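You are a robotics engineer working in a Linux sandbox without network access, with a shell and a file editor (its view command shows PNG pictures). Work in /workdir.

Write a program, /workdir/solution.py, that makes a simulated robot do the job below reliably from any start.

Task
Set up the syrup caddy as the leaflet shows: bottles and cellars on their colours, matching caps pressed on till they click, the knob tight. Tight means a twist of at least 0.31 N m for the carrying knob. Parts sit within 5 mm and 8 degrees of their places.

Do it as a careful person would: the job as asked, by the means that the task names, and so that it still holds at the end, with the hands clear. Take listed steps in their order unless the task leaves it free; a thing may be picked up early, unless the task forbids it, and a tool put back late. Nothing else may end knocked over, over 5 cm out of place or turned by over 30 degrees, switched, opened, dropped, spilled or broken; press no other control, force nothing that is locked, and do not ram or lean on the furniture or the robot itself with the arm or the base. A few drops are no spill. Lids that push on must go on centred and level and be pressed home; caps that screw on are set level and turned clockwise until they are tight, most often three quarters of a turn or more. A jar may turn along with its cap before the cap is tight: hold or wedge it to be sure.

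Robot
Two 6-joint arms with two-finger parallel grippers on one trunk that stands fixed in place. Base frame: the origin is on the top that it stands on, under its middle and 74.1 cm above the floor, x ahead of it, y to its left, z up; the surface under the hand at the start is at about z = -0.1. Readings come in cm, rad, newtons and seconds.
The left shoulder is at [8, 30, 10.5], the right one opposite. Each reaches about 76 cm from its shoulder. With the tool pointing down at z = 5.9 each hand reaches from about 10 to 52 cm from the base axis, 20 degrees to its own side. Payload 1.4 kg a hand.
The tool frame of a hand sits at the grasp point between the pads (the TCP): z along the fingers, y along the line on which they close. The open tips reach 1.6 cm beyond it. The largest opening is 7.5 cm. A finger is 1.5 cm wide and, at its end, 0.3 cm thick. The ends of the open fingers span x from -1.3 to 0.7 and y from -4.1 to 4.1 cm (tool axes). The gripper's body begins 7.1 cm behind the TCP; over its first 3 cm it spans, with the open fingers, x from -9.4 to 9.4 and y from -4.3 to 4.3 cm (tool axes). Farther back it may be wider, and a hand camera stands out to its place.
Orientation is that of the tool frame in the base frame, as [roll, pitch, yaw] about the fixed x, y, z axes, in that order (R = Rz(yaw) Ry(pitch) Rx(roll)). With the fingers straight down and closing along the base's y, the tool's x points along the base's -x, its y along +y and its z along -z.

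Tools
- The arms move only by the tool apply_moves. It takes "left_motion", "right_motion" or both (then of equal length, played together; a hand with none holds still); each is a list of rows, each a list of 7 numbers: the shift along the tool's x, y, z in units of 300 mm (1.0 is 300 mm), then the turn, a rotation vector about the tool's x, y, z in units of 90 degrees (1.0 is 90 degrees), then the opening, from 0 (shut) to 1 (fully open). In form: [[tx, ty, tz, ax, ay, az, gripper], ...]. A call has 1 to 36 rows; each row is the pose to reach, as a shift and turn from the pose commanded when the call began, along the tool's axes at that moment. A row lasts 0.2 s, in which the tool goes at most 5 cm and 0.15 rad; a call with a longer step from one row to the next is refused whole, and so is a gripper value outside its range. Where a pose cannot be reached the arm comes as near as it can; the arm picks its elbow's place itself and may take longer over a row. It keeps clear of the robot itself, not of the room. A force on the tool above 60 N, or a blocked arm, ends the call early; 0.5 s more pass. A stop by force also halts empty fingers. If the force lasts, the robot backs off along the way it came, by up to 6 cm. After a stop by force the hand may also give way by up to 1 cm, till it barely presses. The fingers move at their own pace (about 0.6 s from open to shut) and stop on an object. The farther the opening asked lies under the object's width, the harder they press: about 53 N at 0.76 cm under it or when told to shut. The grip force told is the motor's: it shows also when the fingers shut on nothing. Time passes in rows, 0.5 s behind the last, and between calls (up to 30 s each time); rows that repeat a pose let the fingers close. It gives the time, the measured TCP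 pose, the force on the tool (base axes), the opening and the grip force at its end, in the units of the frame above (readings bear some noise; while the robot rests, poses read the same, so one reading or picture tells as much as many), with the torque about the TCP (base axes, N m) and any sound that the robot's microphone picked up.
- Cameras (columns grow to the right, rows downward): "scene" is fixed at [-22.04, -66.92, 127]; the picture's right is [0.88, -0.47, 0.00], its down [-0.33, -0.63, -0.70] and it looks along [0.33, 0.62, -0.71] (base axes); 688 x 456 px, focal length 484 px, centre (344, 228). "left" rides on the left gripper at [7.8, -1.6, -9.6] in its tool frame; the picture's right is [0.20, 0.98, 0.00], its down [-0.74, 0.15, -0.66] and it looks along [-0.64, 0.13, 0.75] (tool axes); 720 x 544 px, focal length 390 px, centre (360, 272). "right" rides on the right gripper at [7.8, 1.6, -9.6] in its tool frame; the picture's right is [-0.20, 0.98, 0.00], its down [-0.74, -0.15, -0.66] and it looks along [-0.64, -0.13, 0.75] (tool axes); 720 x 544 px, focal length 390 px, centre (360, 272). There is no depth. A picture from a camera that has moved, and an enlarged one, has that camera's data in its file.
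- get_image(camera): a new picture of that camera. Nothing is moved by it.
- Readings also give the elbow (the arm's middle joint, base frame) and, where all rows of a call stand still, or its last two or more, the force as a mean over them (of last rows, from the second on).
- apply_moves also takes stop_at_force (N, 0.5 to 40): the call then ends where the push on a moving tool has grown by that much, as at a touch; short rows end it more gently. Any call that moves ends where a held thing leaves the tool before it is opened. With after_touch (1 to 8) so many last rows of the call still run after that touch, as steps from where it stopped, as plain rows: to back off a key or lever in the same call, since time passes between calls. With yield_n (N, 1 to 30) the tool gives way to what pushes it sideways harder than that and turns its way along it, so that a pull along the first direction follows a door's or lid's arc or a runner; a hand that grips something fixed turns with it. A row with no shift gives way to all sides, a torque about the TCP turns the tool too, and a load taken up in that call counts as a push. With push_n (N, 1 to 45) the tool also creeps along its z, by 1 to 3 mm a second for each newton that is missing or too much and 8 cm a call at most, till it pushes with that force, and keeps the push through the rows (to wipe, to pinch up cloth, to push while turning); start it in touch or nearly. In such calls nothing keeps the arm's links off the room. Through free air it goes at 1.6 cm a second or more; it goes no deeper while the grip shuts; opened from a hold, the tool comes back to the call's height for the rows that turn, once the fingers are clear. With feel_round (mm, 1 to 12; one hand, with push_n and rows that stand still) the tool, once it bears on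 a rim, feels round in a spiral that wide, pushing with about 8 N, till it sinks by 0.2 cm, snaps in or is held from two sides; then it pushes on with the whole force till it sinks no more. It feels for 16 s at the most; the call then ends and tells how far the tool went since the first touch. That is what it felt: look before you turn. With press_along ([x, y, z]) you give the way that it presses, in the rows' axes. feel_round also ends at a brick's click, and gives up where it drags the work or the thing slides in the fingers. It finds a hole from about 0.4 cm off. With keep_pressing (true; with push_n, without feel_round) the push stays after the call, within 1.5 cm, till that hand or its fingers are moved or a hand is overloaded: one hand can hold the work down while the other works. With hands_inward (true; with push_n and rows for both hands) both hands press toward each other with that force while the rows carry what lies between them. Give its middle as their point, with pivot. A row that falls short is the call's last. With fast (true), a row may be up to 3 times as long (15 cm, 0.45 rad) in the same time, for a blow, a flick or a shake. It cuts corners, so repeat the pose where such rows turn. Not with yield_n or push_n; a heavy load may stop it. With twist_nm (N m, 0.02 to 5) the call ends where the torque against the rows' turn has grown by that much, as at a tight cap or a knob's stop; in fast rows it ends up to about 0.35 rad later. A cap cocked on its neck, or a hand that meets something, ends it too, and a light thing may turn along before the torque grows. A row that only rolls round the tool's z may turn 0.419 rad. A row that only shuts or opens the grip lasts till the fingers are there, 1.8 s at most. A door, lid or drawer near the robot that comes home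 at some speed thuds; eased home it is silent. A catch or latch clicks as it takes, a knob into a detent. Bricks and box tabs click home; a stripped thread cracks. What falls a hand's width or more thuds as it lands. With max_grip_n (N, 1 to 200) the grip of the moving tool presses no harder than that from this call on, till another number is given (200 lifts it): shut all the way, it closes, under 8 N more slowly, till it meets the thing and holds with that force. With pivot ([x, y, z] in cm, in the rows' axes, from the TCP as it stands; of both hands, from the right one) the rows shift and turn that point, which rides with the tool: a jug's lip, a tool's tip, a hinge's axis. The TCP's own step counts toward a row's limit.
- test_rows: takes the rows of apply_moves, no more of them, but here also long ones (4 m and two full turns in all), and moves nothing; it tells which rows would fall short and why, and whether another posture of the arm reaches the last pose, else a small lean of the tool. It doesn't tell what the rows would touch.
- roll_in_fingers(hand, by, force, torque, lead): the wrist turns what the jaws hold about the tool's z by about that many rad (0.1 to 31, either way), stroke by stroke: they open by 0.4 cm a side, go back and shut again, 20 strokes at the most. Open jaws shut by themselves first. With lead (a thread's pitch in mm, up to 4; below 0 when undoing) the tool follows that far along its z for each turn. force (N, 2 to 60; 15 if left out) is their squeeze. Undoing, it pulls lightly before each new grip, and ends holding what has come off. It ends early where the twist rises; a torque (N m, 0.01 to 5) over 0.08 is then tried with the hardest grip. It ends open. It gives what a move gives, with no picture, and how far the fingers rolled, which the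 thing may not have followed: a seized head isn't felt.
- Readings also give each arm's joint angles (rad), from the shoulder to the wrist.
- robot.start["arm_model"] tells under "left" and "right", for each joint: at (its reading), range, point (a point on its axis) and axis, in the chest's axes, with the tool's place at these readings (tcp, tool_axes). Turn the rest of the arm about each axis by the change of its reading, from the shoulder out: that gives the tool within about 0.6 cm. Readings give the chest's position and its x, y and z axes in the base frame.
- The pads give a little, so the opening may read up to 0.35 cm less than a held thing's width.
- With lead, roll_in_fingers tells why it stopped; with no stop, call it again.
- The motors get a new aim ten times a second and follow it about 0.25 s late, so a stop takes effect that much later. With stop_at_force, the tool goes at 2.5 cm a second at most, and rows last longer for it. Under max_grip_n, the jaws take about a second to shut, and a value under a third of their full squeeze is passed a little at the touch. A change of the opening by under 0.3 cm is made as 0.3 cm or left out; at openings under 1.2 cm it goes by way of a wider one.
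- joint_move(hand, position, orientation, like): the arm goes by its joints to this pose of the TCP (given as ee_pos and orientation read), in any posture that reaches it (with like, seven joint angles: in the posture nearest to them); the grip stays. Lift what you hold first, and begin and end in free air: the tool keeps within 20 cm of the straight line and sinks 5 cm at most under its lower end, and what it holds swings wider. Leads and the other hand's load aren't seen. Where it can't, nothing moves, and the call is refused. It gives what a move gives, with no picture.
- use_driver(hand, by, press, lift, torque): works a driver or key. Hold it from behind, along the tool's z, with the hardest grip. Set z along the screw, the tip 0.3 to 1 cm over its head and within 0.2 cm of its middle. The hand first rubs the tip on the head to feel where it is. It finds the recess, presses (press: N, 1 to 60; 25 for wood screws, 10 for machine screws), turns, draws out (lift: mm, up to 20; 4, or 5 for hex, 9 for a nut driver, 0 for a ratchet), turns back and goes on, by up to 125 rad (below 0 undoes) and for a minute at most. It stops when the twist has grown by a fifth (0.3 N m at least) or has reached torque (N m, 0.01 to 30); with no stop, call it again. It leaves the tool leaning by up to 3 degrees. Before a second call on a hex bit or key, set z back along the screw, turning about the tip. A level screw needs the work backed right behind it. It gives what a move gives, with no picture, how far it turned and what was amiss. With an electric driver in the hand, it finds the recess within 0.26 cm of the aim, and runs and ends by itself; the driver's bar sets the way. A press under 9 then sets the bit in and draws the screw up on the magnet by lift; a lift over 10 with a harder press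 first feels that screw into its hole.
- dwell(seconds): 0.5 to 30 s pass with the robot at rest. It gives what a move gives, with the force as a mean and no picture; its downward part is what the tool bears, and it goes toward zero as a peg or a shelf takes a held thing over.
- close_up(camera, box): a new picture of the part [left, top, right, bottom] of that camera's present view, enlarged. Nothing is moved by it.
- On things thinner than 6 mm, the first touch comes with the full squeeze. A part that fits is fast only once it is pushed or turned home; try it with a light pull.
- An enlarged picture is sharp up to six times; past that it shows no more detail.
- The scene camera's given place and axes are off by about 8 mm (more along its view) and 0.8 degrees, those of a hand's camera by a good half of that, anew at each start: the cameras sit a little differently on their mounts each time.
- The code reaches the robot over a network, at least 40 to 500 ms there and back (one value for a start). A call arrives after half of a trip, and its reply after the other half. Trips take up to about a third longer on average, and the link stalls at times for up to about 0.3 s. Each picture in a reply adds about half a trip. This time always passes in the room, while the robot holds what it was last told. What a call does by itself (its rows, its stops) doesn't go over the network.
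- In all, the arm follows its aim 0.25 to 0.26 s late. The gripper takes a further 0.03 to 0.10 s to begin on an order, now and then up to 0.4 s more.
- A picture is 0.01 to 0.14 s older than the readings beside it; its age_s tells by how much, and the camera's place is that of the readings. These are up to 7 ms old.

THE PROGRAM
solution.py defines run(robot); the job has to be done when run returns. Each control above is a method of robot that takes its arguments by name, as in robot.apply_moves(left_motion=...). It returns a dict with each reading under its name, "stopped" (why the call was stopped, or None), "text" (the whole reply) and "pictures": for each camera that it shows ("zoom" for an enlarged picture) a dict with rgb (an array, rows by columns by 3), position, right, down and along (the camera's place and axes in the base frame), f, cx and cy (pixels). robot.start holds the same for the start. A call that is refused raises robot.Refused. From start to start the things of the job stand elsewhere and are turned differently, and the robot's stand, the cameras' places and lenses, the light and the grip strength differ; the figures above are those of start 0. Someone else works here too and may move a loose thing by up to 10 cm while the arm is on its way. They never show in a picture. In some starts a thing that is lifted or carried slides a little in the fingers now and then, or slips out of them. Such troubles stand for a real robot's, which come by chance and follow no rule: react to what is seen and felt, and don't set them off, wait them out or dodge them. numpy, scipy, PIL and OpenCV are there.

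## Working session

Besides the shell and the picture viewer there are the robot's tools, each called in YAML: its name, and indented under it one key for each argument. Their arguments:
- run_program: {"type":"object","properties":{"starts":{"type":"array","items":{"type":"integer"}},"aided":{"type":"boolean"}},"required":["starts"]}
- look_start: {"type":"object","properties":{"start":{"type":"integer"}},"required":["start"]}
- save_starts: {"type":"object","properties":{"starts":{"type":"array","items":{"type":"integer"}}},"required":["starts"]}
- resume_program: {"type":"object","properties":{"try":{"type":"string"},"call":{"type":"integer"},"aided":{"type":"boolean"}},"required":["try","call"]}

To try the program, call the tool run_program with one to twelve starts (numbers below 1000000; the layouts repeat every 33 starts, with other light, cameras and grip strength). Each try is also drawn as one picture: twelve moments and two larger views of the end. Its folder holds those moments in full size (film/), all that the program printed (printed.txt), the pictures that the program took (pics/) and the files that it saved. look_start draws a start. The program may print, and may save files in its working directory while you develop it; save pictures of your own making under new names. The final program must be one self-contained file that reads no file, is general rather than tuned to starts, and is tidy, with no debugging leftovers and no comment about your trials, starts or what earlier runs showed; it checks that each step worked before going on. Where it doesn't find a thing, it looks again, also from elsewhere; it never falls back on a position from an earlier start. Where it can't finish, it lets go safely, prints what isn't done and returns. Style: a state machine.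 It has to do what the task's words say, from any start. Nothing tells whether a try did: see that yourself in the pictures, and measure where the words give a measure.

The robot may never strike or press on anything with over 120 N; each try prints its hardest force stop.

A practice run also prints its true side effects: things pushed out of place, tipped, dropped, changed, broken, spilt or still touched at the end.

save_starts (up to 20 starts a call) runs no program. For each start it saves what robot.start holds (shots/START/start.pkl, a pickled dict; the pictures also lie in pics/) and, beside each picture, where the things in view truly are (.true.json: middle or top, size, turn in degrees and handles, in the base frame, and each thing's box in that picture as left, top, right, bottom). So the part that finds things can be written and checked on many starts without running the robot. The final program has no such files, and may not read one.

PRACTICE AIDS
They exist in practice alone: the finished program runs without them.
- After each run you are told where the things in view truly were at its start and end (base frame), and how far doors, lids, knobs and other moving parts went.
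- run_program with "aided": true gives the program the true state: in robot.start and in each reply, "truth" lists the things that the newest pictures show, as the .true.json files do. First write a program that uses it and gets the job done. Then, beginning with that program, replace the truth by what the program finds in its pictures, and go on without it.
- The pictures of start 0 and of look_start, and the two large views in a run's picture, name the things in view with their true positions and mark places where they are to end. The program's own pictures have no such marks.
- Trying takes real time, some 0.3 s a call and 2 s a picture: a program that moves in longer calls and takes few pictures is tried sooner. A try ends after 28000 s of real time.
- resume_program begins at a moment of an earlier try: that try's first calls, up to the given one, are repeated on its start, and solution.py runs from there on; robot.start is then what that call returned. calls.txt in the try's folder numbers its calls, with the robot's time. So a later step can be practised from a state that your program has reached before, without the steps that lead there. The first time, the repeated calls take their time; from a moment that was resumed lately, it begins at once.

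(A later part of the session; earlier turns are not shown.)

```bash
cd /workdir/dev; cat p7_job.py | sed -n 420,530p; cat p5_arm.py
```

```text
            if stop:
                raise Trouble(stop)
        arm.play(arm.rows([posture], 1.0))
        return arm.clicked()

    def press(self):
        """Press the cap home as it is held or, if the pads slide, with the fingertips on its top."""
        arm, cap = self.arm, self.thing
        arm.grip(self.grasp.width, self.HARDEST)
        cap.fastened = self.bear_down(self.target)
        if not cap.fastened:
            on_top = shift(z=1.75 - apply(self.grasp.taking, PAD)[2]) @ self.target @ shift(z=PAD[2] - FINGER[0][0])
            arm.open(self.grasp.width + SLACK)
            arm.move(arm.line(on_top, 0.8, 0.8), 1.0)
            arm.open(2.2)
            arm.settle(shift(z=0.3) @ on_top, PAD, 0.1, 2)
            cap.fastened = self.bear_down(on_top)
            self.planner.rise(arm, 0.8)
        if not cap.fastened:
            cap.placed = self.setbacks[self.step] % 2 == 0  # by turns: press it again, or take it off and start anew
            raise Trouble("the %s did not click" % cap.name)
        cap.rests_at(self.seat(self.step), 0.1, 1.5, (0.1, 0.7))
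        return self.release

    def let_go(self):
        arm = self.arm
        arm.open(self.grasp.width + SLACK)
        over_post = np.linalg.norm((arm.tool() - self.scene.caddy.pose)[:2, 3]) < 2.5
        self.planner.rise(arm, max(self.grasp.clear, POST_TOP + 4.5 - arm.tool()[2, 3] if over_post else 0))

    def release(self):
        self.let_go()
        self.scene.unsettle()
        if self.scene.adrift:
            self.search()
        return self.check

    def check(self):
        """See that the part sits on its seat, from another side if need be. The sign has to show its face."""
        arm = self.arm if self.grasp else self.scout(self.thing.pose[:2, 3])
        thing, shots, qualities = self.thing, [arm.shoot()], []
        while True:
            fits = self.scene.follow(shots[-1])
            offset = inverse(self.seat(self.step)) @ thing.pose  # DEV
            trace("check", thing in fits and (fits[thing].seen, float(fits[thing].quality), len(fits[thing].paint)), offset[:3, 3], lean_of(offset) / DEG, true_of(thing.name), true_of("caddy"))  # DEV
            if not self.scene.review(fits):
                thing.lose(thing.pose)
                raise Moved("the caddy is not where it was")
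            if thing in fits and (thing.name != "sign" or len(fits[thing].paint) >= 3):
                qualities.append(fits[thing].quality)
            shown = qualities and (max(qualities) > Scene.GOOD or len(shots) > 3 and np.median(qualities) > Scene.FAIR)
            if shown and self.sits(self.step):
                return self.next_step
            if len(shots) == 5:
                thing.lose(thing.pose)
                self.shots = shots
                raise Trouble("the %s is not on its seat" % thing.name)
            shots.append(self.view(arm, thing, 16, shots))

    # ----- setbacks and the end

    def set_down(self):
        """Stand the part in the fingers on a free spot."""
        arm, spot = self.take_turn(self.arm), self.spot if self.grasp.relay is None else self.grasp.relay
        spot, T = self.planner.landing(self.grasp, spot, self.spot @ inverse(arm.load_pose))
        self.planner.travel(arm, arm.line(T, 3, 0)[0])
        arm.move(arm.line(T, 3, -0.2), 0.6)
        self.thing.rests_at(spot, 0.5, 3, (0.15, 1.0))
        self.let_go()
        return self.next_step if self.setbacks[self.step] < self.PATIENCE else self.finish

    def recover(self):
        """Get the hand clear, see whether it still holds its part, and go on from there."""
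        weary = self.setbacks[self.step] >= self.PATIENCE
        if self.grasp:
            arm = self.arm
            if arm.load and (arm.dropped() or not self.holds()):
                arm.load.lose(arm.tool() @ arm.load_pose)
                arm.load = None
            if arm.load:
                self.planner.rise(arm, max(POST_TOP + 4.5 - (arm.tool() @ arm.load_pose)[2, 3], 1.0))
            else:
                self.let_go()
                self.grasp = None
        if self.grasp and (weary or self.setbacks[self.step] % 3 == 0):
            return self.set_down
        if weary:
            return self.finish
        self.scene.adrift |= bool(self.grasp) and self.setbacks[self.step] % 3 == 2
        return self.survey if self.calibrated == self.arms else self.calibrate

    def finish(self):
        """Take the hands away."""
        self.grasp = None
        for arm in self.arms:
            self.planner.park(arm)
        return self.report

    def report(self):
        for step in self.undone():
            state = "is not fastened" if self.scene.things[step.name].placed else "is not in its place"
            print("Not done: the %s %s." % (step.name, state))
        if not self.undone():
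            print("The caddy is set up.")


def run(robot):
    job = Job(robot)
    job.work(job.begin)
from p4_scene import *  # DEV


# ---------------------------------------------------------------- the arms

class Trouble(Exception):
    """A step did not work; the job looks at the table again and goes on from what it finds."""


class Moved(Trouble):
    """Something is no longer where it was seen."""


class Arm:
    """Moves one arm by its joint angles, and knows what it holds."""

    ROW_UNITS = np.r_[[30.0] * 3, [np.pi / 2] * 3]
    STIFFNESS = np.array([80.0, 80.0, 80.0, 10.0, 10.0, 10.0])  # N m per rad
    FREE_LAG = 0.055                                            # in free air no joint trails its aim by more
    MOST_LAG = 0.37                                             # a joint that trails its aim by more is blocked
    SIDESTEP = np.array([0.6, 0, 0, 0, 0.8, 0.8]) * DEG         # takes up the friction of the level joints

    def __init__(self, robot, hand, model):
        self.robot, self.hand, self.model, self.chain = robot, hand, model, model.chain
        self.reply = robot.start
        self.aim, self.astray = self.joints(), True     # the joint angles commanded; whether they are only a guess
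        self.opening = FULL_OPENING
        self.load, self.load_pose = None, None          # the thing in the fingers, and its pose in the tool frame
        self.news = ""                                  # all that the robot has told since the last part was taken

    def joints(self):
        return self.chain.solve(read_pose(self.reply, self.hand))

    def lag(self):
        return self.aim - self.joints()

    def tool(self):
        return self.model.tool(self.joints(), self.lag())

    def width(self):
        return self.reply[self.hand + "_gripper_width"]

    def force(self): return np.array(self.reply[self.hand + "_force"])  # DEV
    def twist(self):
        """The torque (N m) with which a clockwise turn about the vertical is resisted."""
        return self.reply[self.hand + "_ft_torque"][2]

    def clicked(self):
        return "snap" in self.news or "click" in self.news

    def dropped(self):
        return "left the tool" in self.news

    def shoot(self):
        picture = self.robot.get_image(camera=self.hand)["pictures"][self.hand]
        keep(self, picture)  # DEV
        return Shot(picture, self.model, self.aim, self.width())

    def play(self, path, **options):
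        """Command these joint angles, a row each; gives the reason if the robot ended the motion early."""
        path = self.chain.within(path, 0.003)
        while len(path):
            moves = to_vector(inverse(self.chain.forward(self.aim)) @ self.chain.forward(path[:36]))
            count = np.argmax(np.r_[np.linalg.norm(moves[:, 3:], axis=1) > 2.7, True])
            rows = np.c_[moves[:count] / self.ROW_UNITS, np.full(count, self.opening / FULL_OPENING)]
            self.reply = self.robot.apply_moves(**{self.hand + "_motion": rows.tolist()}, **options)
            heard(self)  # DEV
            self.news += self.reply["text"]
            if self.reply["stopped"] or "out of reach" in self.reply["text"]:
                self.aim, self.astray = self.joints(), True
                return self.reply["stopped"] or "the %s arm fell short" % self.hand
            self.aim, path = path[count - 1], path[count:]
        return None

    def rows(self, nodes, pace):
        """Rows from the present aim through the nodes, at most pace cm a row, easing in and out."""
        nodes = np.vstack([self.aim, nodes])
        at = np.linspace(0, len(nodes) - 1, 8 * len(nodes) - 7)
        dense = np.array([np.interp(at, np.arange(len(nodes)), joint) for joint in nodes.T]).T
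        poses = self.chain.forward(dense)
        moves = to_vector(inverse(poses[:-1]) @ poses[1:])
        length = np.maximum(np.linalg.norm(moves[:, :3], axis=1), 30 * np.linalg.norm(moves[:, 3:], axis=1)) + 1e-6
        gone = np.cumsum(length) - length / 2
        pace = np.minimum(np.repeat(np.broadcast_to(pace, len(nodes) - 1), 8), 4.0)
        rows = np.r_[0, np.cumsum(length / np.minimum(pace, np.sqrt(0.1 + 2 * np.minimum(gone, length.sum() - gone))))]
        ticks = np.linspace(0, rows[-1], int(rows[-1]) + 2)[1:]
        return np.array([np.interp(ticks, rows, joint) for joint in dense.T]).T

    def move(self, nodes, pace):
        stop = self.play(self.rows(nodes, pace))
        if stop:
            raise Trouble(stop)

    def line(self, T, start, end):
        """The joint angles along a vertical line, from so far above T to so far above it."""
        return self.model.joints_for(shift(z=np.linspace(start, end, int(abs(end - start)) + 2)) @ T)

    def pressing(self, path, force):
        """The aims at which the soft joints follow the path while the pads press down with this force.

        Near the arm's foot they press a little outwards too, which keeps the aim clear of it."""
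        nudged = np.asarray(path)[:, None] + np.vstack([np.zeros(6), 1e-4 * np.eye(6)])
        x, y, z = np.moveaxis(apply(self.chain.forward(nudged), PAD) - self.chain.foot, -1, 0)
        metres = (np.hypot(x, y) * np.interp(np.hypot(x, y)[:, :1], (11, 19), (0.2, 0)) - z) / 100
        return path + force * (metres[:, 1:] - metres[:, :1]) / 1e-4 / self.STIFFNESS

    def restate_aim(self):
        """After a stop the robot's aim is not known exactly: give it anew, in free air."""
        q = self.chain.within(self.joints(), 0.03)
        T = self.chain.forward(q)
        self.reply = self.robot.joint_move(hand=self.hand, position=T[:3, 3].tolist(),
                                           orientation=Rotation.from_matrix(T[:3, :3]).as_euler("xyz").tolist(),
                                           like=self.reply[self.hand + "_joint angles"])
        heard(self)  # DEV
        self.aim, self.astray = q, False

    def miss(self, T, point):
        return apply(self.tool(), point) - apply(T, point)

    def settle(self, T, point, tolerance, tries=5):
        """Come down to T, always the same way, till the point on the tool is where it should be on the level."""
        path, lag = self.line(T, 0.7, 0), np.zeros(6)
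        for k in range(tries):
            miss = self.miss(T, point)
            trace("   settle", miss, self.lag() / DEG)  # DEV
            if np.hypot(*miss[:2]) < tolerance and abs(miss[2]) < 0.2:
                break
            if k and np.linalg.norm(miss) > 1.2:
                raise Trouble("something is in the %s hand's way" % self.hand)
            lag += (np.clip(self.lag(), -0.1, 0.1) - lag) / max(k, 1)
            self.move(np.vstack([path[0] + self.SIDESTEP, path[-1]]) + lag, (0.7, 0.3))

    def open(self, opening):
        self.opening, self.load = min(opening, FULL_OPENING), None
        if self.play([self.aim]):
            self.restate_aim()

    def grip(self, width, force):
        self.opening = max(width - 1.0, 0.0)
        self.play([self.aim] * 3, max_grip_n=force)
```

```bash
cd /workdir/dev; cat p0_geom.py p1_shapes.py
```

```text
import collections
import functools
import itertools

import cv2
import numpy as np
from scipy import ndimage
from scipy.spatial import ConvexHull
from scipy.spatial.transform import Rotation

# Lengths are in cm, angles in rad; poses are 4 x 4 matrices.
DEG = np.pi / 180
UP = np.array([0.0, 0.0, 1.0])
HANDS = ("left", "right")
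JOINT_LEVERS = np.array([35, 35, 35, 25, 25, 25])    # about how far the hand goes per rad of each joint


# ---------------------------------------------------------------- geometry

def unit(v):
    v = np.asarray(v, float)
    return v / np.maximum(np.linalg.norm(v, axis=-1, keepdims=True), 1e-12)


def wrap(angle, period=2 * np.pi):
    return (angle + period / 2) % period - period / 2


def shift(x=0.0, y=0.0, z=0.0):
    """A pure translation; the arguments may be arrays."""
    xyz = np.stack(np.broadcast_arrays(x, y, z), -1)
    T = np.broadcast_to(np.eye(4), xyz.shape[:-1] + (4, 4)).copy()
    T[..., :3, 3] = xyz
    return T


def turn(axis, angle):
    """A pure rotation about the x (0), y (1) or z (2) axis; the angle may be an array."""
    c, s = np.cos(angle), np.sin(angle)
    T = np.broadcast_to(np.eye(4), np.shape(c) + (4, 4)).copy()
    i, j = (axis + 1) % 3, (axis + 2) % 3
    T[..., i, i], T[..., j, j], T[..., i, j], T[..., j, i] = c, c, -s, s
    return T


def from_vector(v):
    """The poses with translation v[:3] and rotation vector v[3:]."""
    v = np.array(v, float)
    T = shift(v[..., 0], v[..., 1], v[..., 2])
    T[..., :3, :3] = Rotation.from_rotvec(v[..., 3:6]).as_matrix()
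    return T


def to_vector(T):
    return np.concatenate([T[..., :3, 3], Rotation.from_matrix(T[..., :3, :3]).as_rotvec()], -1)


def small_vector(T):
    """A quicker to_vector for poses that turn only a little."""
    return np.concatenate([T[..., :3, 3], (T[..., (2, 0, 1), (1, 2, 0)] - T[..., (1, 2, 0), (2, 0, 1)]) / 2], -1)


def inverse(T):
    out = np.array(T)
    out[..., :3, :3] = np.swapaxes(T[..., :3, :3], -1, -2)
    out[..., :3, 3] = -np.einsum("...ij,...j->...i", out[..., :3, :3], T[..., :3, 3])
    return out


def apply(T, points):
    points = np.asarray(points, float)
    if points.ndim == 1:
        return T[..., :3, :3] @ points + T[..., :3, 3]
    return points @ np.swapaxes(T[..., :3, :3], -1, -2) + T[..., None, :3, 3]


def adjoint(T):
    """Carries a small motion (shift, turn) from the frame T into its parent frame."""
    (x, y, z), out = T[:3, 3], np.zeros((6, 6))
    out[:3, :3] = out[3:, 3:] = T[:3, :3]
    out[:3, 3:] = np.array([[0, -z, y], [z, 0, -x], [-y, x, 0]]) @ T[:3, :3]
    return out


def spread(shifts, turns_in_degrees):
    """The covariance of a pose that is uncertain by so much along and about its axes."""
    return np.diag(np.r_[np.broadcast_to(shifts, 3), np.broadcast_to(turns_in_degrees, 3) * DEG] ** 2)


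def level_spread(T, shifts, turns_in_degrees):
    """The same for a pose that is uncertain by so much along and about the table's axes."""
    carry = adjoint(inverse(T) @ shift(*T[:3, 3]))
    return carry @ spread(shifts, turns_in_degrees) @ carry.T


def lean_of(T):
    return np.arccos(np.clip(T[2, 2], -1, 1))


def yaw_of(T):
    return np.arctan2(T[1, 0], T[0, 0])


def upright(T, z):
    """The pose stood upright at this height."""
    return shift(T[0, 3], T[1, 3], z) @ turn(2, yaw_of(T))


def from_stretch(points, a, b):
    """The distances of points from the stretch between a and b."""
    along = np.subtract(b, a)
    share = np.clip(((points - a) * along).sum(-1) / np.maximum((along * along).sum(-1), 1e-9), 0, 1)
    return np.linalg.norm(points - a - share[..., None] * along, axis=-1)


def hand_turn(yaw, tilt):
    """Fingers down, swung forward by tilt towards the heading yaw; they close level."""
    return turn(2, yaw) @ turn(1, np.pi - np.asarray(tilt))


def read_pose(reply, hand):
    T = shift(*reply[hand + "_ee_pos"])
    T[:3, :3] = Rotation.from_euler("xyz", reply[hand + "_orientation"]).as_matrix()
    return T


# -------------------------------------------------------------- kinematics

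def joint_distance(a, b):
    return np.linalg.norm((a - b) * JOINT_LEVERS, axis=-1)


class Chain:
    """One arm: base yaw, shoulder, elbow, wrist pitch, wrist yaw and roll."""

    def __init__(self, start, hand):
        model = start["arm_model"][hand]
        at, point = np.array(model["at"]), np.array(model["point"]) + start["chest position"]
        axes = np.array(model["tool_axes"])
        tcp = np.array(model["tcp"]) + start["chest position"]
        self.foot = np.r_[point[0, :2], 0.0]
        self.shoulder = np.array([np.linalg.norm(point[1, :2] - point[0, :2]), 0.0, point[1, 2]])
        self.upper = np.linalg.norm(point[3] - point[1])
        self.fore = np.linalg.norm(point[4] - point[3])
        self.bend = np.arccos(unit(point[3] - point[1]) @ unit(point[4] - point[3])) - at[3]
        self.wrist = (point[5] - point[4]) @ axes[2]
        self.tool = np.array([(tcp - point[6]) @ axes[0], 0.0, (tcp - point[5]) @ axes[2]])
        span = np.array(model["range"])
        self.high = np.array([2.4, span[1, 1], span[3, 1], span[4, 1], np.ptp(span[5]) / 2, span[6, 1]])
        self.low = np.array([-2.4, span[1, 0], 0.2 - self.bend, span[4, 0], -self.high[4], span[6, 0]])

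    def frames(self, q):
        """The frames at the shoulder, elbow, wrist pitch, wrist centre and tool."""
        q = np.moveaxis(np.asarray(q, float), -1, 0)
        shoulder = shift(*self.foot) @ turn(2, q[0]) @ shift(*self.shoulder) @ turn(1, q[1])
        elbow = shoulder @ shift(z=self.upper) @ turn(1, q[2] + self.bend)
        pitch = elbow @ shift(z=self.fore) @ turn(1, q[3] - self.bend)
        centre = pitch @ shift(z=self.wrist) @ turn(0, q[4])
        return shoulder, elbow, pitch, centre, centre @ turn(2, q[5]) @ shift(*self.tool)

    def forward(self, q):
        return self.frames(q)[-1]

    def solve(self, T):
        """The joints for tool poses; out of reach gives an elbow angle below its limit."""
        centre = apply(T, -self.tool) - self.foot
        yaw = np.arctan2(centre[..., 1], centre[..., 0])
        R = (turn(2, -yaw) @ T)[..., :3, :3]
        pitch = np.arctan2(R[..., 0, 2], R[..., 2, 2]) % (2 * np.pi)
        side = -np.arcsin(np.clip(R[..., 1, 2], -1, 1))
        roll = np.arctan2(R[..., 1, 0], R[..., 1, 1])
        x = np.hypot(centre[..., 0], centre[..., 1]) - self.shoulder[0] - self.wrist * np.sin(pitch)
        z = centre[..., 2] - self.shoulder[2] - self.wrist * np.cos(pitch)
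        cosine = (x * x + z * z - self.upper ** 2 - self.fore ** 2) / (2 * self.upper * self.fore)
        fold = np.arccos(np.clip(cosine, -1, 1))
        lift = np.arctan2(x, z) - np.arctan2(self.fore * np.sin(fold), self.upper + self.fore * np.cos(fold))
        elbow = fold - self.bend - np.maximum(cosine - 1, 0)
        return np.stack([yaw, lift, elbow, pitch - lift - fold + self.bend, side, roll], -1)

    def within(self, q, margin):
        return np.clip(q, self.low + margin, self.high - margin)

    def room(self, q):
        """How far the joints are from their nearest limit."""
        return np.minimum(q - self.low, self.high - q).min(-1)
from p0_geom import *  # DEV


# ------------------------------------------------------------------ shapes

# How the colour changes across an edge, from outside a painted face to inside it.
TINT = {None: (0, 0, 0), "red": (0.9, -0.7, -0.3), "green": (-1.0, 0.8, 0.2), "blue": (-0.7, -0.3, 1.0),
        "yellow": (0.55, 0.45, -1.0), "black": (-0.58, -0.58, -0.58), "white": (0.58, 0.58, 0.58)}
# Hue, its tolerance and the least saturation of the paints.
PAINT = {"red": (358, 17, 0.4), "yellow": (48, 13, 0.5), "green": (143, 35, 0.22), "blue": (222, 20, 0.3)}

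# The caddy's frame is at the foot of its post, on top of its base; its slot lies towards +y.
BASE_HEIGHT = 1.2
POST_TOP, POST_SHOULDER = 13.3, 11.8
SLOT_Y, SLOT_TOP = 7.7, 1.35
SPOTS = {"green": (6.0, 3.1), "blue": (-6.0, 3.1), "red": (6.0, -3.1), "yellow": (-6.0, -3.1),
         "black": (0.0, 4.0), "white": (0.0, -4.0)}
SHORT_SPACER, LONG_SPACER, PLATE_HUB, PLATE_THICKNESS, BOTTLE_HEIGHT = 2.6, 6.1, 3.2, 0.4, 9.6
KNOB_SEAT, CAP_SEAT = SHORT_SPACER + PLATE_HUB + LONG_SPACER, 8.4
THREAD_PITCH, TIGHT = 0.125, 0.31    # cm per turn of the knob; N m
WORD_GAPS = [(x, 0.2, z + up) for x, z in ((0.4, 3.75), (1.62, 2.1)) for up in (-0.25, -0.1, 0.1, 0.25)]   # on the sign
TRAY_FLOOR, TRAY_RIBS, TRAY_RIMS = 0.4, 1.3, (1.1, 1.6)


def circle(n):
    angle = (np.arange(n) + 0.5) * 2 * np.pi / n
    return np.stack([np.cos(angle), np.sin(angle), np.zeros(n)], 1)


class Solid:
    """A convex body; round holes along z let the sight through."""

    def __init__(self, corners, holes=()):
        self.corners, self.holes = np.array(corners, float), holes
        self.hull = ConvexHull(self.corners)
        self.planes = np.unique(self.hull.equations.round(4), axis=0)

    @classmethod
    def box(cls, xs, ys, zs, holes=()):
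        return cls(list(itertools.product(xs, ys, zs)), holes)

    @classmethod
    def lathe(cls, *profile):
        return cls(np.vstack([circle(12) * r * 1.02 + UP * z for r, z in profile]))

    def distance(self, points):
        return (self.planes[:, :3] @ points.reshape(-1, 3).T + self.planes[:, 3:]).max(0).reshape(points.shape[:-1])

    def hides(self, eye, points, grow):
        """Whether the body, grown by so much, lies between the eye and each point."""
        start = points @ self.planes[:, :3].T + self.planes[:, 3] - grow
        rate = (eye - points) @ self.planes[:, :3].T
        cross = -start / np.where(np.abs(rate) < 1e-9, 1e-9, rate)
        enter = np.where(rate < -1e-9, cross, 0.0).max(1)
        leave = np.where(rate >= -1e-9, cross, 1.0).min(1)
        hidden = enter < leave
        for x, y, radius in self.holes:
            ends = [points + t[:, None] * (eye - points) for t in (enter, np.maximum(enter, leave))]
            hidden &= np.maximum(*[np.hypot(p[:, 0] - x, p[:, 1] - y) for p in ends]) > radius - grow
        return hidden

    def skin(self, spacing):
        """The corners, and points about so far apart over the surface."""
        points = []
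        for a, b, c in self.corners[self.hull.simplices]:
            n = int(2 * max(np.linalg.norm(side) for side in (b - a, c - a, c - b)) / spacing) + 1
            points += [a + (b - a) * i / n + (c - a) * j / n for i in range(n + 1) for j in range(n + 1 - i)]
        points = np.array(points)
        cells = np.round(points / spacing)
        order = np.argsort(np.linalg.norm(points / spacing - cells, axis=1))
        return np.vstack([self.corners, points[order][np.unique(cells[order], axis=0, return_index=True)[1]]])


class Shape:
    """What a thing looks like (its edges and painted faces) and the room it takes."""

    def __init__(self, *solids, symmetry=0.0, crisp=1.0, leans=(90,)):
        self.solids = solids
        self.symmetry = symmetry    # the turn after which it looks the same again; 0 if it is round
        self.crisp = crisp          # the share of its edges that shows at best
        self.leans = leans          # by how many degrees it leans when it has toppled
        self.corners = np.vstack([solid.corners for solid in solids])
        self.low, self.high = self.corners.min(0), self.corners.max(0)
        self.middle = (self.low + self.high) / 2
        self.reach = np.linalg.norm(self.corners - self.middle, axis=1).max()
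        self.edges, self.flanks, self.faces, self.clues = [], [], np.zeros((0, 9)), []

    def add_edge(self, points, along, outward, tint, facing):
        """An edge; facing 1 or -1 keeps only its near or its far part."""
        size = np.ones((len(points), 1))
        self.edges.append(np.hstack([points, along * size, outward * size, TINT[tint] * size, facing * size]))
        return self

    def ring(self, r, z, tint=None, at=(0, 0), outward=(1, 0), facing=0, n=36, clue=False):
        radial = circle(n)
        if clue:
            self.clue(None, r, z, at)
        return self.add_edge(np.r_[at, z] + r * radial, np.cross(UP, radial),
                             outward[0] * radial + outward[1] * UP, tint, facing)

    def line(self, a, b, outward, tint=None, facing=0, n=8):
        steps, along = (np.arange(n)[:, None] + 1.0) / (n + 1), np.subtract(b, a)
        return self.add_edge(a + steps * along, unit(along), unit(outward), tint, facing)

    def frame(self, half_x, half_y, z, tint=None, y=0.0, n=(8, 8)):
        for s in (-1, 1):
            self.line((-half_x, y + s * half_y, z), (half_x, y + s * half_y, z), (0, s, 0), tint, n=n[0])
            self.line((s * half_x, y - half_y, z), (s * half_x, y + half_y, z), (s, 0, 0), tint, n=n[1])
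        return self

    def flank(self, r0, z0, r1, z1, tint=None, n=6):
        """The two outlines of a cone or cylinder."""
        steps = (np.arange(n) + 0.5) / n
        self.flanks.append((r0 + steps * (r1 - r0), z0 + steps * (z1 - z0), (r1 - r0) / (z1 - z0), tint))
        return self

    def add_face(self, points, normals, paint, glare=0.2):
        """Points of a painted face; glare may take this share of its saturation."""
        (hue, tolerance, least), size = PAINT[paint], np.ones((len(points), 1))
        looks = (hue, tolerance + 4, least * (1 - glare))
        self.faces = np.vstack([self.faces, np.hstack([points, normals * size, looks * size])])
        return self

    def face(self, paint, r, z, side=False):
        return self.add_face(r * circle(16) + z * UP, circle(16) if side else UP, paint)

    def clue(self, paint, r, z, at=(0, 0)):
        """What to search the table for: a level ring or, with a paint, the near side of a band."""
        self.clues.append(((paint, r, z), np.r_[at, 0.0]))
        return self

    def outline(self, eye):
        """Points on the edges as seen from the eye, with their direction, outward normal and tint."""
        rows = np.vstack(self.edges)
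        level = np.cross(rows[:, 3:6], UP)
        level *= np.where((level * rows[:, 6:9]).sum(1) < -1e-6, -1, 1)[:, None]
        rows = [rows[rows[:, 12] * ((eye - rows[:, :3]) * level).sum(1) >= 0, :12]]
        away, bearing = np.hypot(eye[0], eye[1]), np.arctan2(eye[1], eye[0])
        for r, z, slope, tint in self.flanks:
            cosine = (r[0] + slope * (eye[2] - z[0])) / max(away, 1e-6)
            for side in (-1, 1) if abs(cosine) < 0.9 else ():
                radial = turn(2, bearing + side * np.arccos(cosine))[:3, 0]
                rest = np.r_[unit(slope * radial + UP), unit(radial - slope * UP), TINT[tint]]
                rows.append(np.hstack([np.outer(r, radial) + np.outer(z, UP), np.tile(rest, (len(r), 1))]))
        return np.vstack(rows)

    def hides(self, eye, points, grow):
        rays, to_middle = unit(points - eye), self.middle - eye
        close = to_middle @ to_middle - (rays @ to_middle) ** 2 < (self.reach + 0.5) ** 2
        hidden = np.zeros(len(points), bool)
        if close.any():
            hidden[close] = np.any([solid.hides(eye, points[close], grow) for solid in self.solids], 0)
        return hidden

    def distance(self, points):
        return np.min([solid.distance(points) for solid in self.solids], 0)

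    @functools.lru_cache(maxsize=None)
    def skin(self, spacing):
        points = np.vstack([solid.skin(spacing) for solid in self.solids])
        return points[self.distance(points) > -0.05]


def carried(pose, rows, directions):
    """Rows that begin with a point and so many directions, in the pose's parent frame."""
    turned = [rows[:, 3 * k:3 * k + 3] @ pose[:3, :3].T for k in range(1, directions + 1)]
    return np.hstack([apply(pose, rows[:, :3]), *turned, rows[:, 3 * directions + 3:]])


class Group(Shape):
    """Several shapes that move as one; the members are (shape, pose in the group) pairs."""

    def __init__(self, members):
        super().__init__(Solid(np.vstack([apply(pose, shape.corners) for shape, pose in members])),
                         symmetry=2 * np.pi, crisp=0.8)
        self.members = members
        self.faces = np.vstack([carried(pose, shape.faces, 1) for shape, pose in members])
        self.clues = [((paint, r, round(z + pose[2, 3], 1)), apply(pose, at))
                      for shape, pose in members for (paint, r, z), at in shape.clues]

    def outline(self, eye):
        parts = [carried(pose, shape.outline(apply(inverse(pose), eye)), 2) for shape, pose in self.members]
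        rows, own = np.vstack(parts), np.repeat(np.eye(len(parts), dtype=bool), [len(part) for part in parts], 1)
        return rows[~(self.shades(eye, rows[:, :3], 0.12) & ~own).any(0)]

    def shades(self, eye, points, grow):
        """Whether each member hides each point."""
        return np.array([shape.hides(apply(inverse(pose), eye), apply(inverse(pose), points), grow)
                         for shape, pose in self.members])

    def hides(self, eye, points, grow):
        return self.shades(eye, points, grow).any(0)


def caddy_shape():
    shape = Shape(Solid.box((-9.5, 9.5), (-6.7, 6.7), (-BASE_HEIGHT, 0)),
                  Solid.box((-0.6, 0.6), (-0.6, 0.6), (0, POST_SHOULDER)),
                  Solid.lathe((0.39, POST_SHOULDER), (0.39, POST_TOP)),
                  Solid.box((-3.4, 3.4), (SLOT_Y - 0.54, SLOT_Y + 0.54), (-BASE_HEIGHT, SLOT_TOP)),
                  symmetry=2 * np.pi)
    for colour, at in SPOTS.items():
        shape.ring(2.183 if colour in PAINT else 1.44, 0, colour, at, n=40 if colour in PAINT else 24)
        if colour in PAINT:
            shape.add_face(np.r_[at, 0] + 1.5 * circle(16), UP, colour, glare=0.5).clue(colour, 0, 0, at)
    for x, y in itertools.product((-0.58, 0.58), repeat=2):
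        shape.line((x, y, 5), (x, y, POST_SHOULDER), (x, y, 0), n=6)
    shape.frame(3.12, 0.28, SLOT_TOP, "black", SLOT_Y, (16, 4)).frame(3.39, 0.535, SLOT_TOP, None, SLOT_Y, (16, 5))
    return shape.flank(0.38, POST_SHOULDER + 0.1, 0.38, POST_TOP - 0.2, n=3)


def spacer_shape(height):
    shape = Shape(Solid.lathe((1.29, 0), (1.29, height - 0.05)))
    shape.ring(1.265, height, "white", clue=True).ring(0.91, height - 0.09, "black", clue=True)
    return shape.flank(1.3, 0.1, 1.3, height - 0.1, n=int(2 * height) + 1).ring(1.3, 0.03, facing=1)


def plate_shape():
    holes = [(*at, 2.43 if colour in PAINT else 1.63) for colour, at in SPOTS.items()]
    shape = Shape(Solid.box((-9.2, 9.2), (-6.3, 6.3), (0, PLATE_THICKNESS), holes),
                  Solid.lathe((1.3, PLATE_THICKNESS), (1.3, PLATE_HUB)), symmetry=np.pi, leans=())
    for x, y, r in holes:
        shape.ring(r, PLATE_THICKNESS, at=(x, y), n=32 if r > 2 else 24, clue=True)
    shape.frame(9.2, 6.3, PLATE_THICKNESS, n=(20, 14))
    return shape.frame(0.62, 0.62, PLATE_HUB, "black", n=(4, 4)).ring(1.3, PLATE_HUB, n=16)


def cellar_shape():
    shape = Shape(Solid.lathe((1.5, 0), (1.5, 5.55)), Solid.lathe((1.35, 5.55), (1.35, 6.76), (0.8, 7.37)), crisp=0.8)
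    shape.ring(0.8, 7.37, n=24, clue=True).ring(1.35, 6.76, clue=True).ring(1.35, 5.55, facing=1)
    shape.ring(1.5, 5.55, clue=True).flank(1.35, 5.6, 1.35, 6.7, n=3)
    return shape.flank(1.5, 0.2, 1.5, 5.4, n=12).ring(1.5, 0.03, facing=1, n=24)


def knob_shape():
    shape = Shape(Solid.lathe((1.3, 0), (1.3, 1.87)), Solid.lathe((1.8, 1.87), (1.8, 3.38), (1.3, 3.88)),
                  leans=(90, 180))
    shape.ring(1.3, 3.88, clue=True).ring(1.8, 3.38, facing=1).ring(1.8, 3.38, "red", facing=-1, clue=True)
    shape.ring(1.8, 1.87, facing=1).ring(1.3, 0, "red").ring(0.42, 0, "black").add_face(0.9 * circle(16), -UP, "red")
    shape.flank(1.8, 1.87, 1.8, 3.38, "red").flank(1.3, 0, 1.3, 1.8, "red").flank(1.8, 3.38, 1.3, 3.88, "red", n=2)
    return shape.face("red", 1.57, 3.66).face("red", 1.85, 2.6, side=True).clue("red", 0, 3.0)


def bottle_shape(colour):
    shape = Shape(Solid.lathe((2.3, 0), (2.3, 6.8), (1.45, 8.1)), Solid.lathe((1.45, 8.1), (1.45, 9.55)), crisp=0.9)
    shape.ring(2.34, 6.61, colour, outward=(0.01, 1), facing=1, n=56)
    shape.ring(2.34, 3.5, colour, outward=(0.01, -1), facing=1, n=56).flank(2.34, 3.5, 2.34, 6.6, colour, n=4)
    shape.ring(1.455, 9.57, clue=True, n=24).ring(1.15, 9.57, n=16).flank(1.455, 8.2, 1.455, 9.3, n=3)
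    for z in (3.85, 6.25):
        shape.face(colour, 2.36, z, side=True).clue(colour, 2.34, z)
    return shape


def cap_shape(colour):
    shape = Shape(Solid.lathe((1.9, 0), (1.9, 1.56), (0.57, 1.96)), Solid.lathe((0.57, 1.96), (0.3, 3.28)),
                  leans=(90, 133))
    shape.ring(1.9, 1.56, facing=1, n=48).ring(1.9, 1.56, colour, facing=-1, n=48, clue=True)
    shape.ring(1.9, 0, colour, n=48).ring(0.3, 3.28, n=12).ring(1.53, 0, "black").add_face(1.7 * circle(16), -UP, colour)
    shape.flank(1.925, 0.1, 1.925, 1.5, colour, n=4).flank(0.57, 1.96, 0.3, 3.28, n=4)
    return shape.face(colour, 1.4, 1.75).face(colour, 1.96, 0.8, side=True).clue(colour, 0, 1.3)


def sign_shape():
    shape = Shape(Solid.box((-3, 3), (-0.2, 0.2), (0, 7.5)), symmetry=np.pi)
    for s in (-1, 1):
        y = 0.2 * s
        shape.line((-3, y, 7.5), (3, y, 7.5), (0, s, 0), "white", n=14)
        shape.line((2.98 * s, -0.2, 7.5), (2.98 * s, 0.2, 7.5), (s, 0, 0), n=3)
        shape.line((2.98 * s, -0.2, 0), (2.98 * s, 0.2, 0), (s, 0, 0), facing=1, n=3)
        shape.line((-3, y, 6.5), (3, y, 6.5), (0, 0.01 * s, 1), "white", facing=1, n=14)
        for x in (-2.98, 2.98):
            shape.line((x, y, 1.2), (x, y, 6.4), (x, 0, 0), n=11)
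        shape.add_face(np.linspace((-2.5, 1.1 * y, 7), (2.5, 1.1 * y, 7), 8), (0, s, 0), "red")
    for x in np.linspace(-2.6, 2.6, 7):
        shape.clue("white", 0.01, 7.5, (x, 0))
    return shape


# A finger's sections in the tool frame: z, its front and back along x, and its thickness.
FINGER = ((1.6, 0.5, -0.75, 0.27), (-1.35, 0.72, -3.2, 0.75), (-4.2, 0.85, -6.2, 2.1), (-5.2, 0.9, -9.5, 2.6),
          (-7.0, 0.95, -9.5, 2.6))
FULL_OPENING = 7.5
PAD = np.array([-0.25, 0.0, 0.8])   # the point between the pads where things are held


@functools.lru_cache(maxsize=None)
def hand_shape(opening):
    """The gripper's body and its fingers."""
    solids = [Solid.box((-9.4, 0.6), (-4.3, 4.3), (-8.9, -6.4)), Solid.box((-9.2, -7.0), (-1.4, 1.4), (-10.7, -8.9))]
    for side, sections in itertools.product((-1, 1), zip(FINGER, FINGER[1:])):
        solids.append(Solid([(x, side * (opening / 2 + y), z) for z, front, back, thick in sections
                             for x in (front, back) for y in (0, thick)]))
    return Shape(*solids)
```

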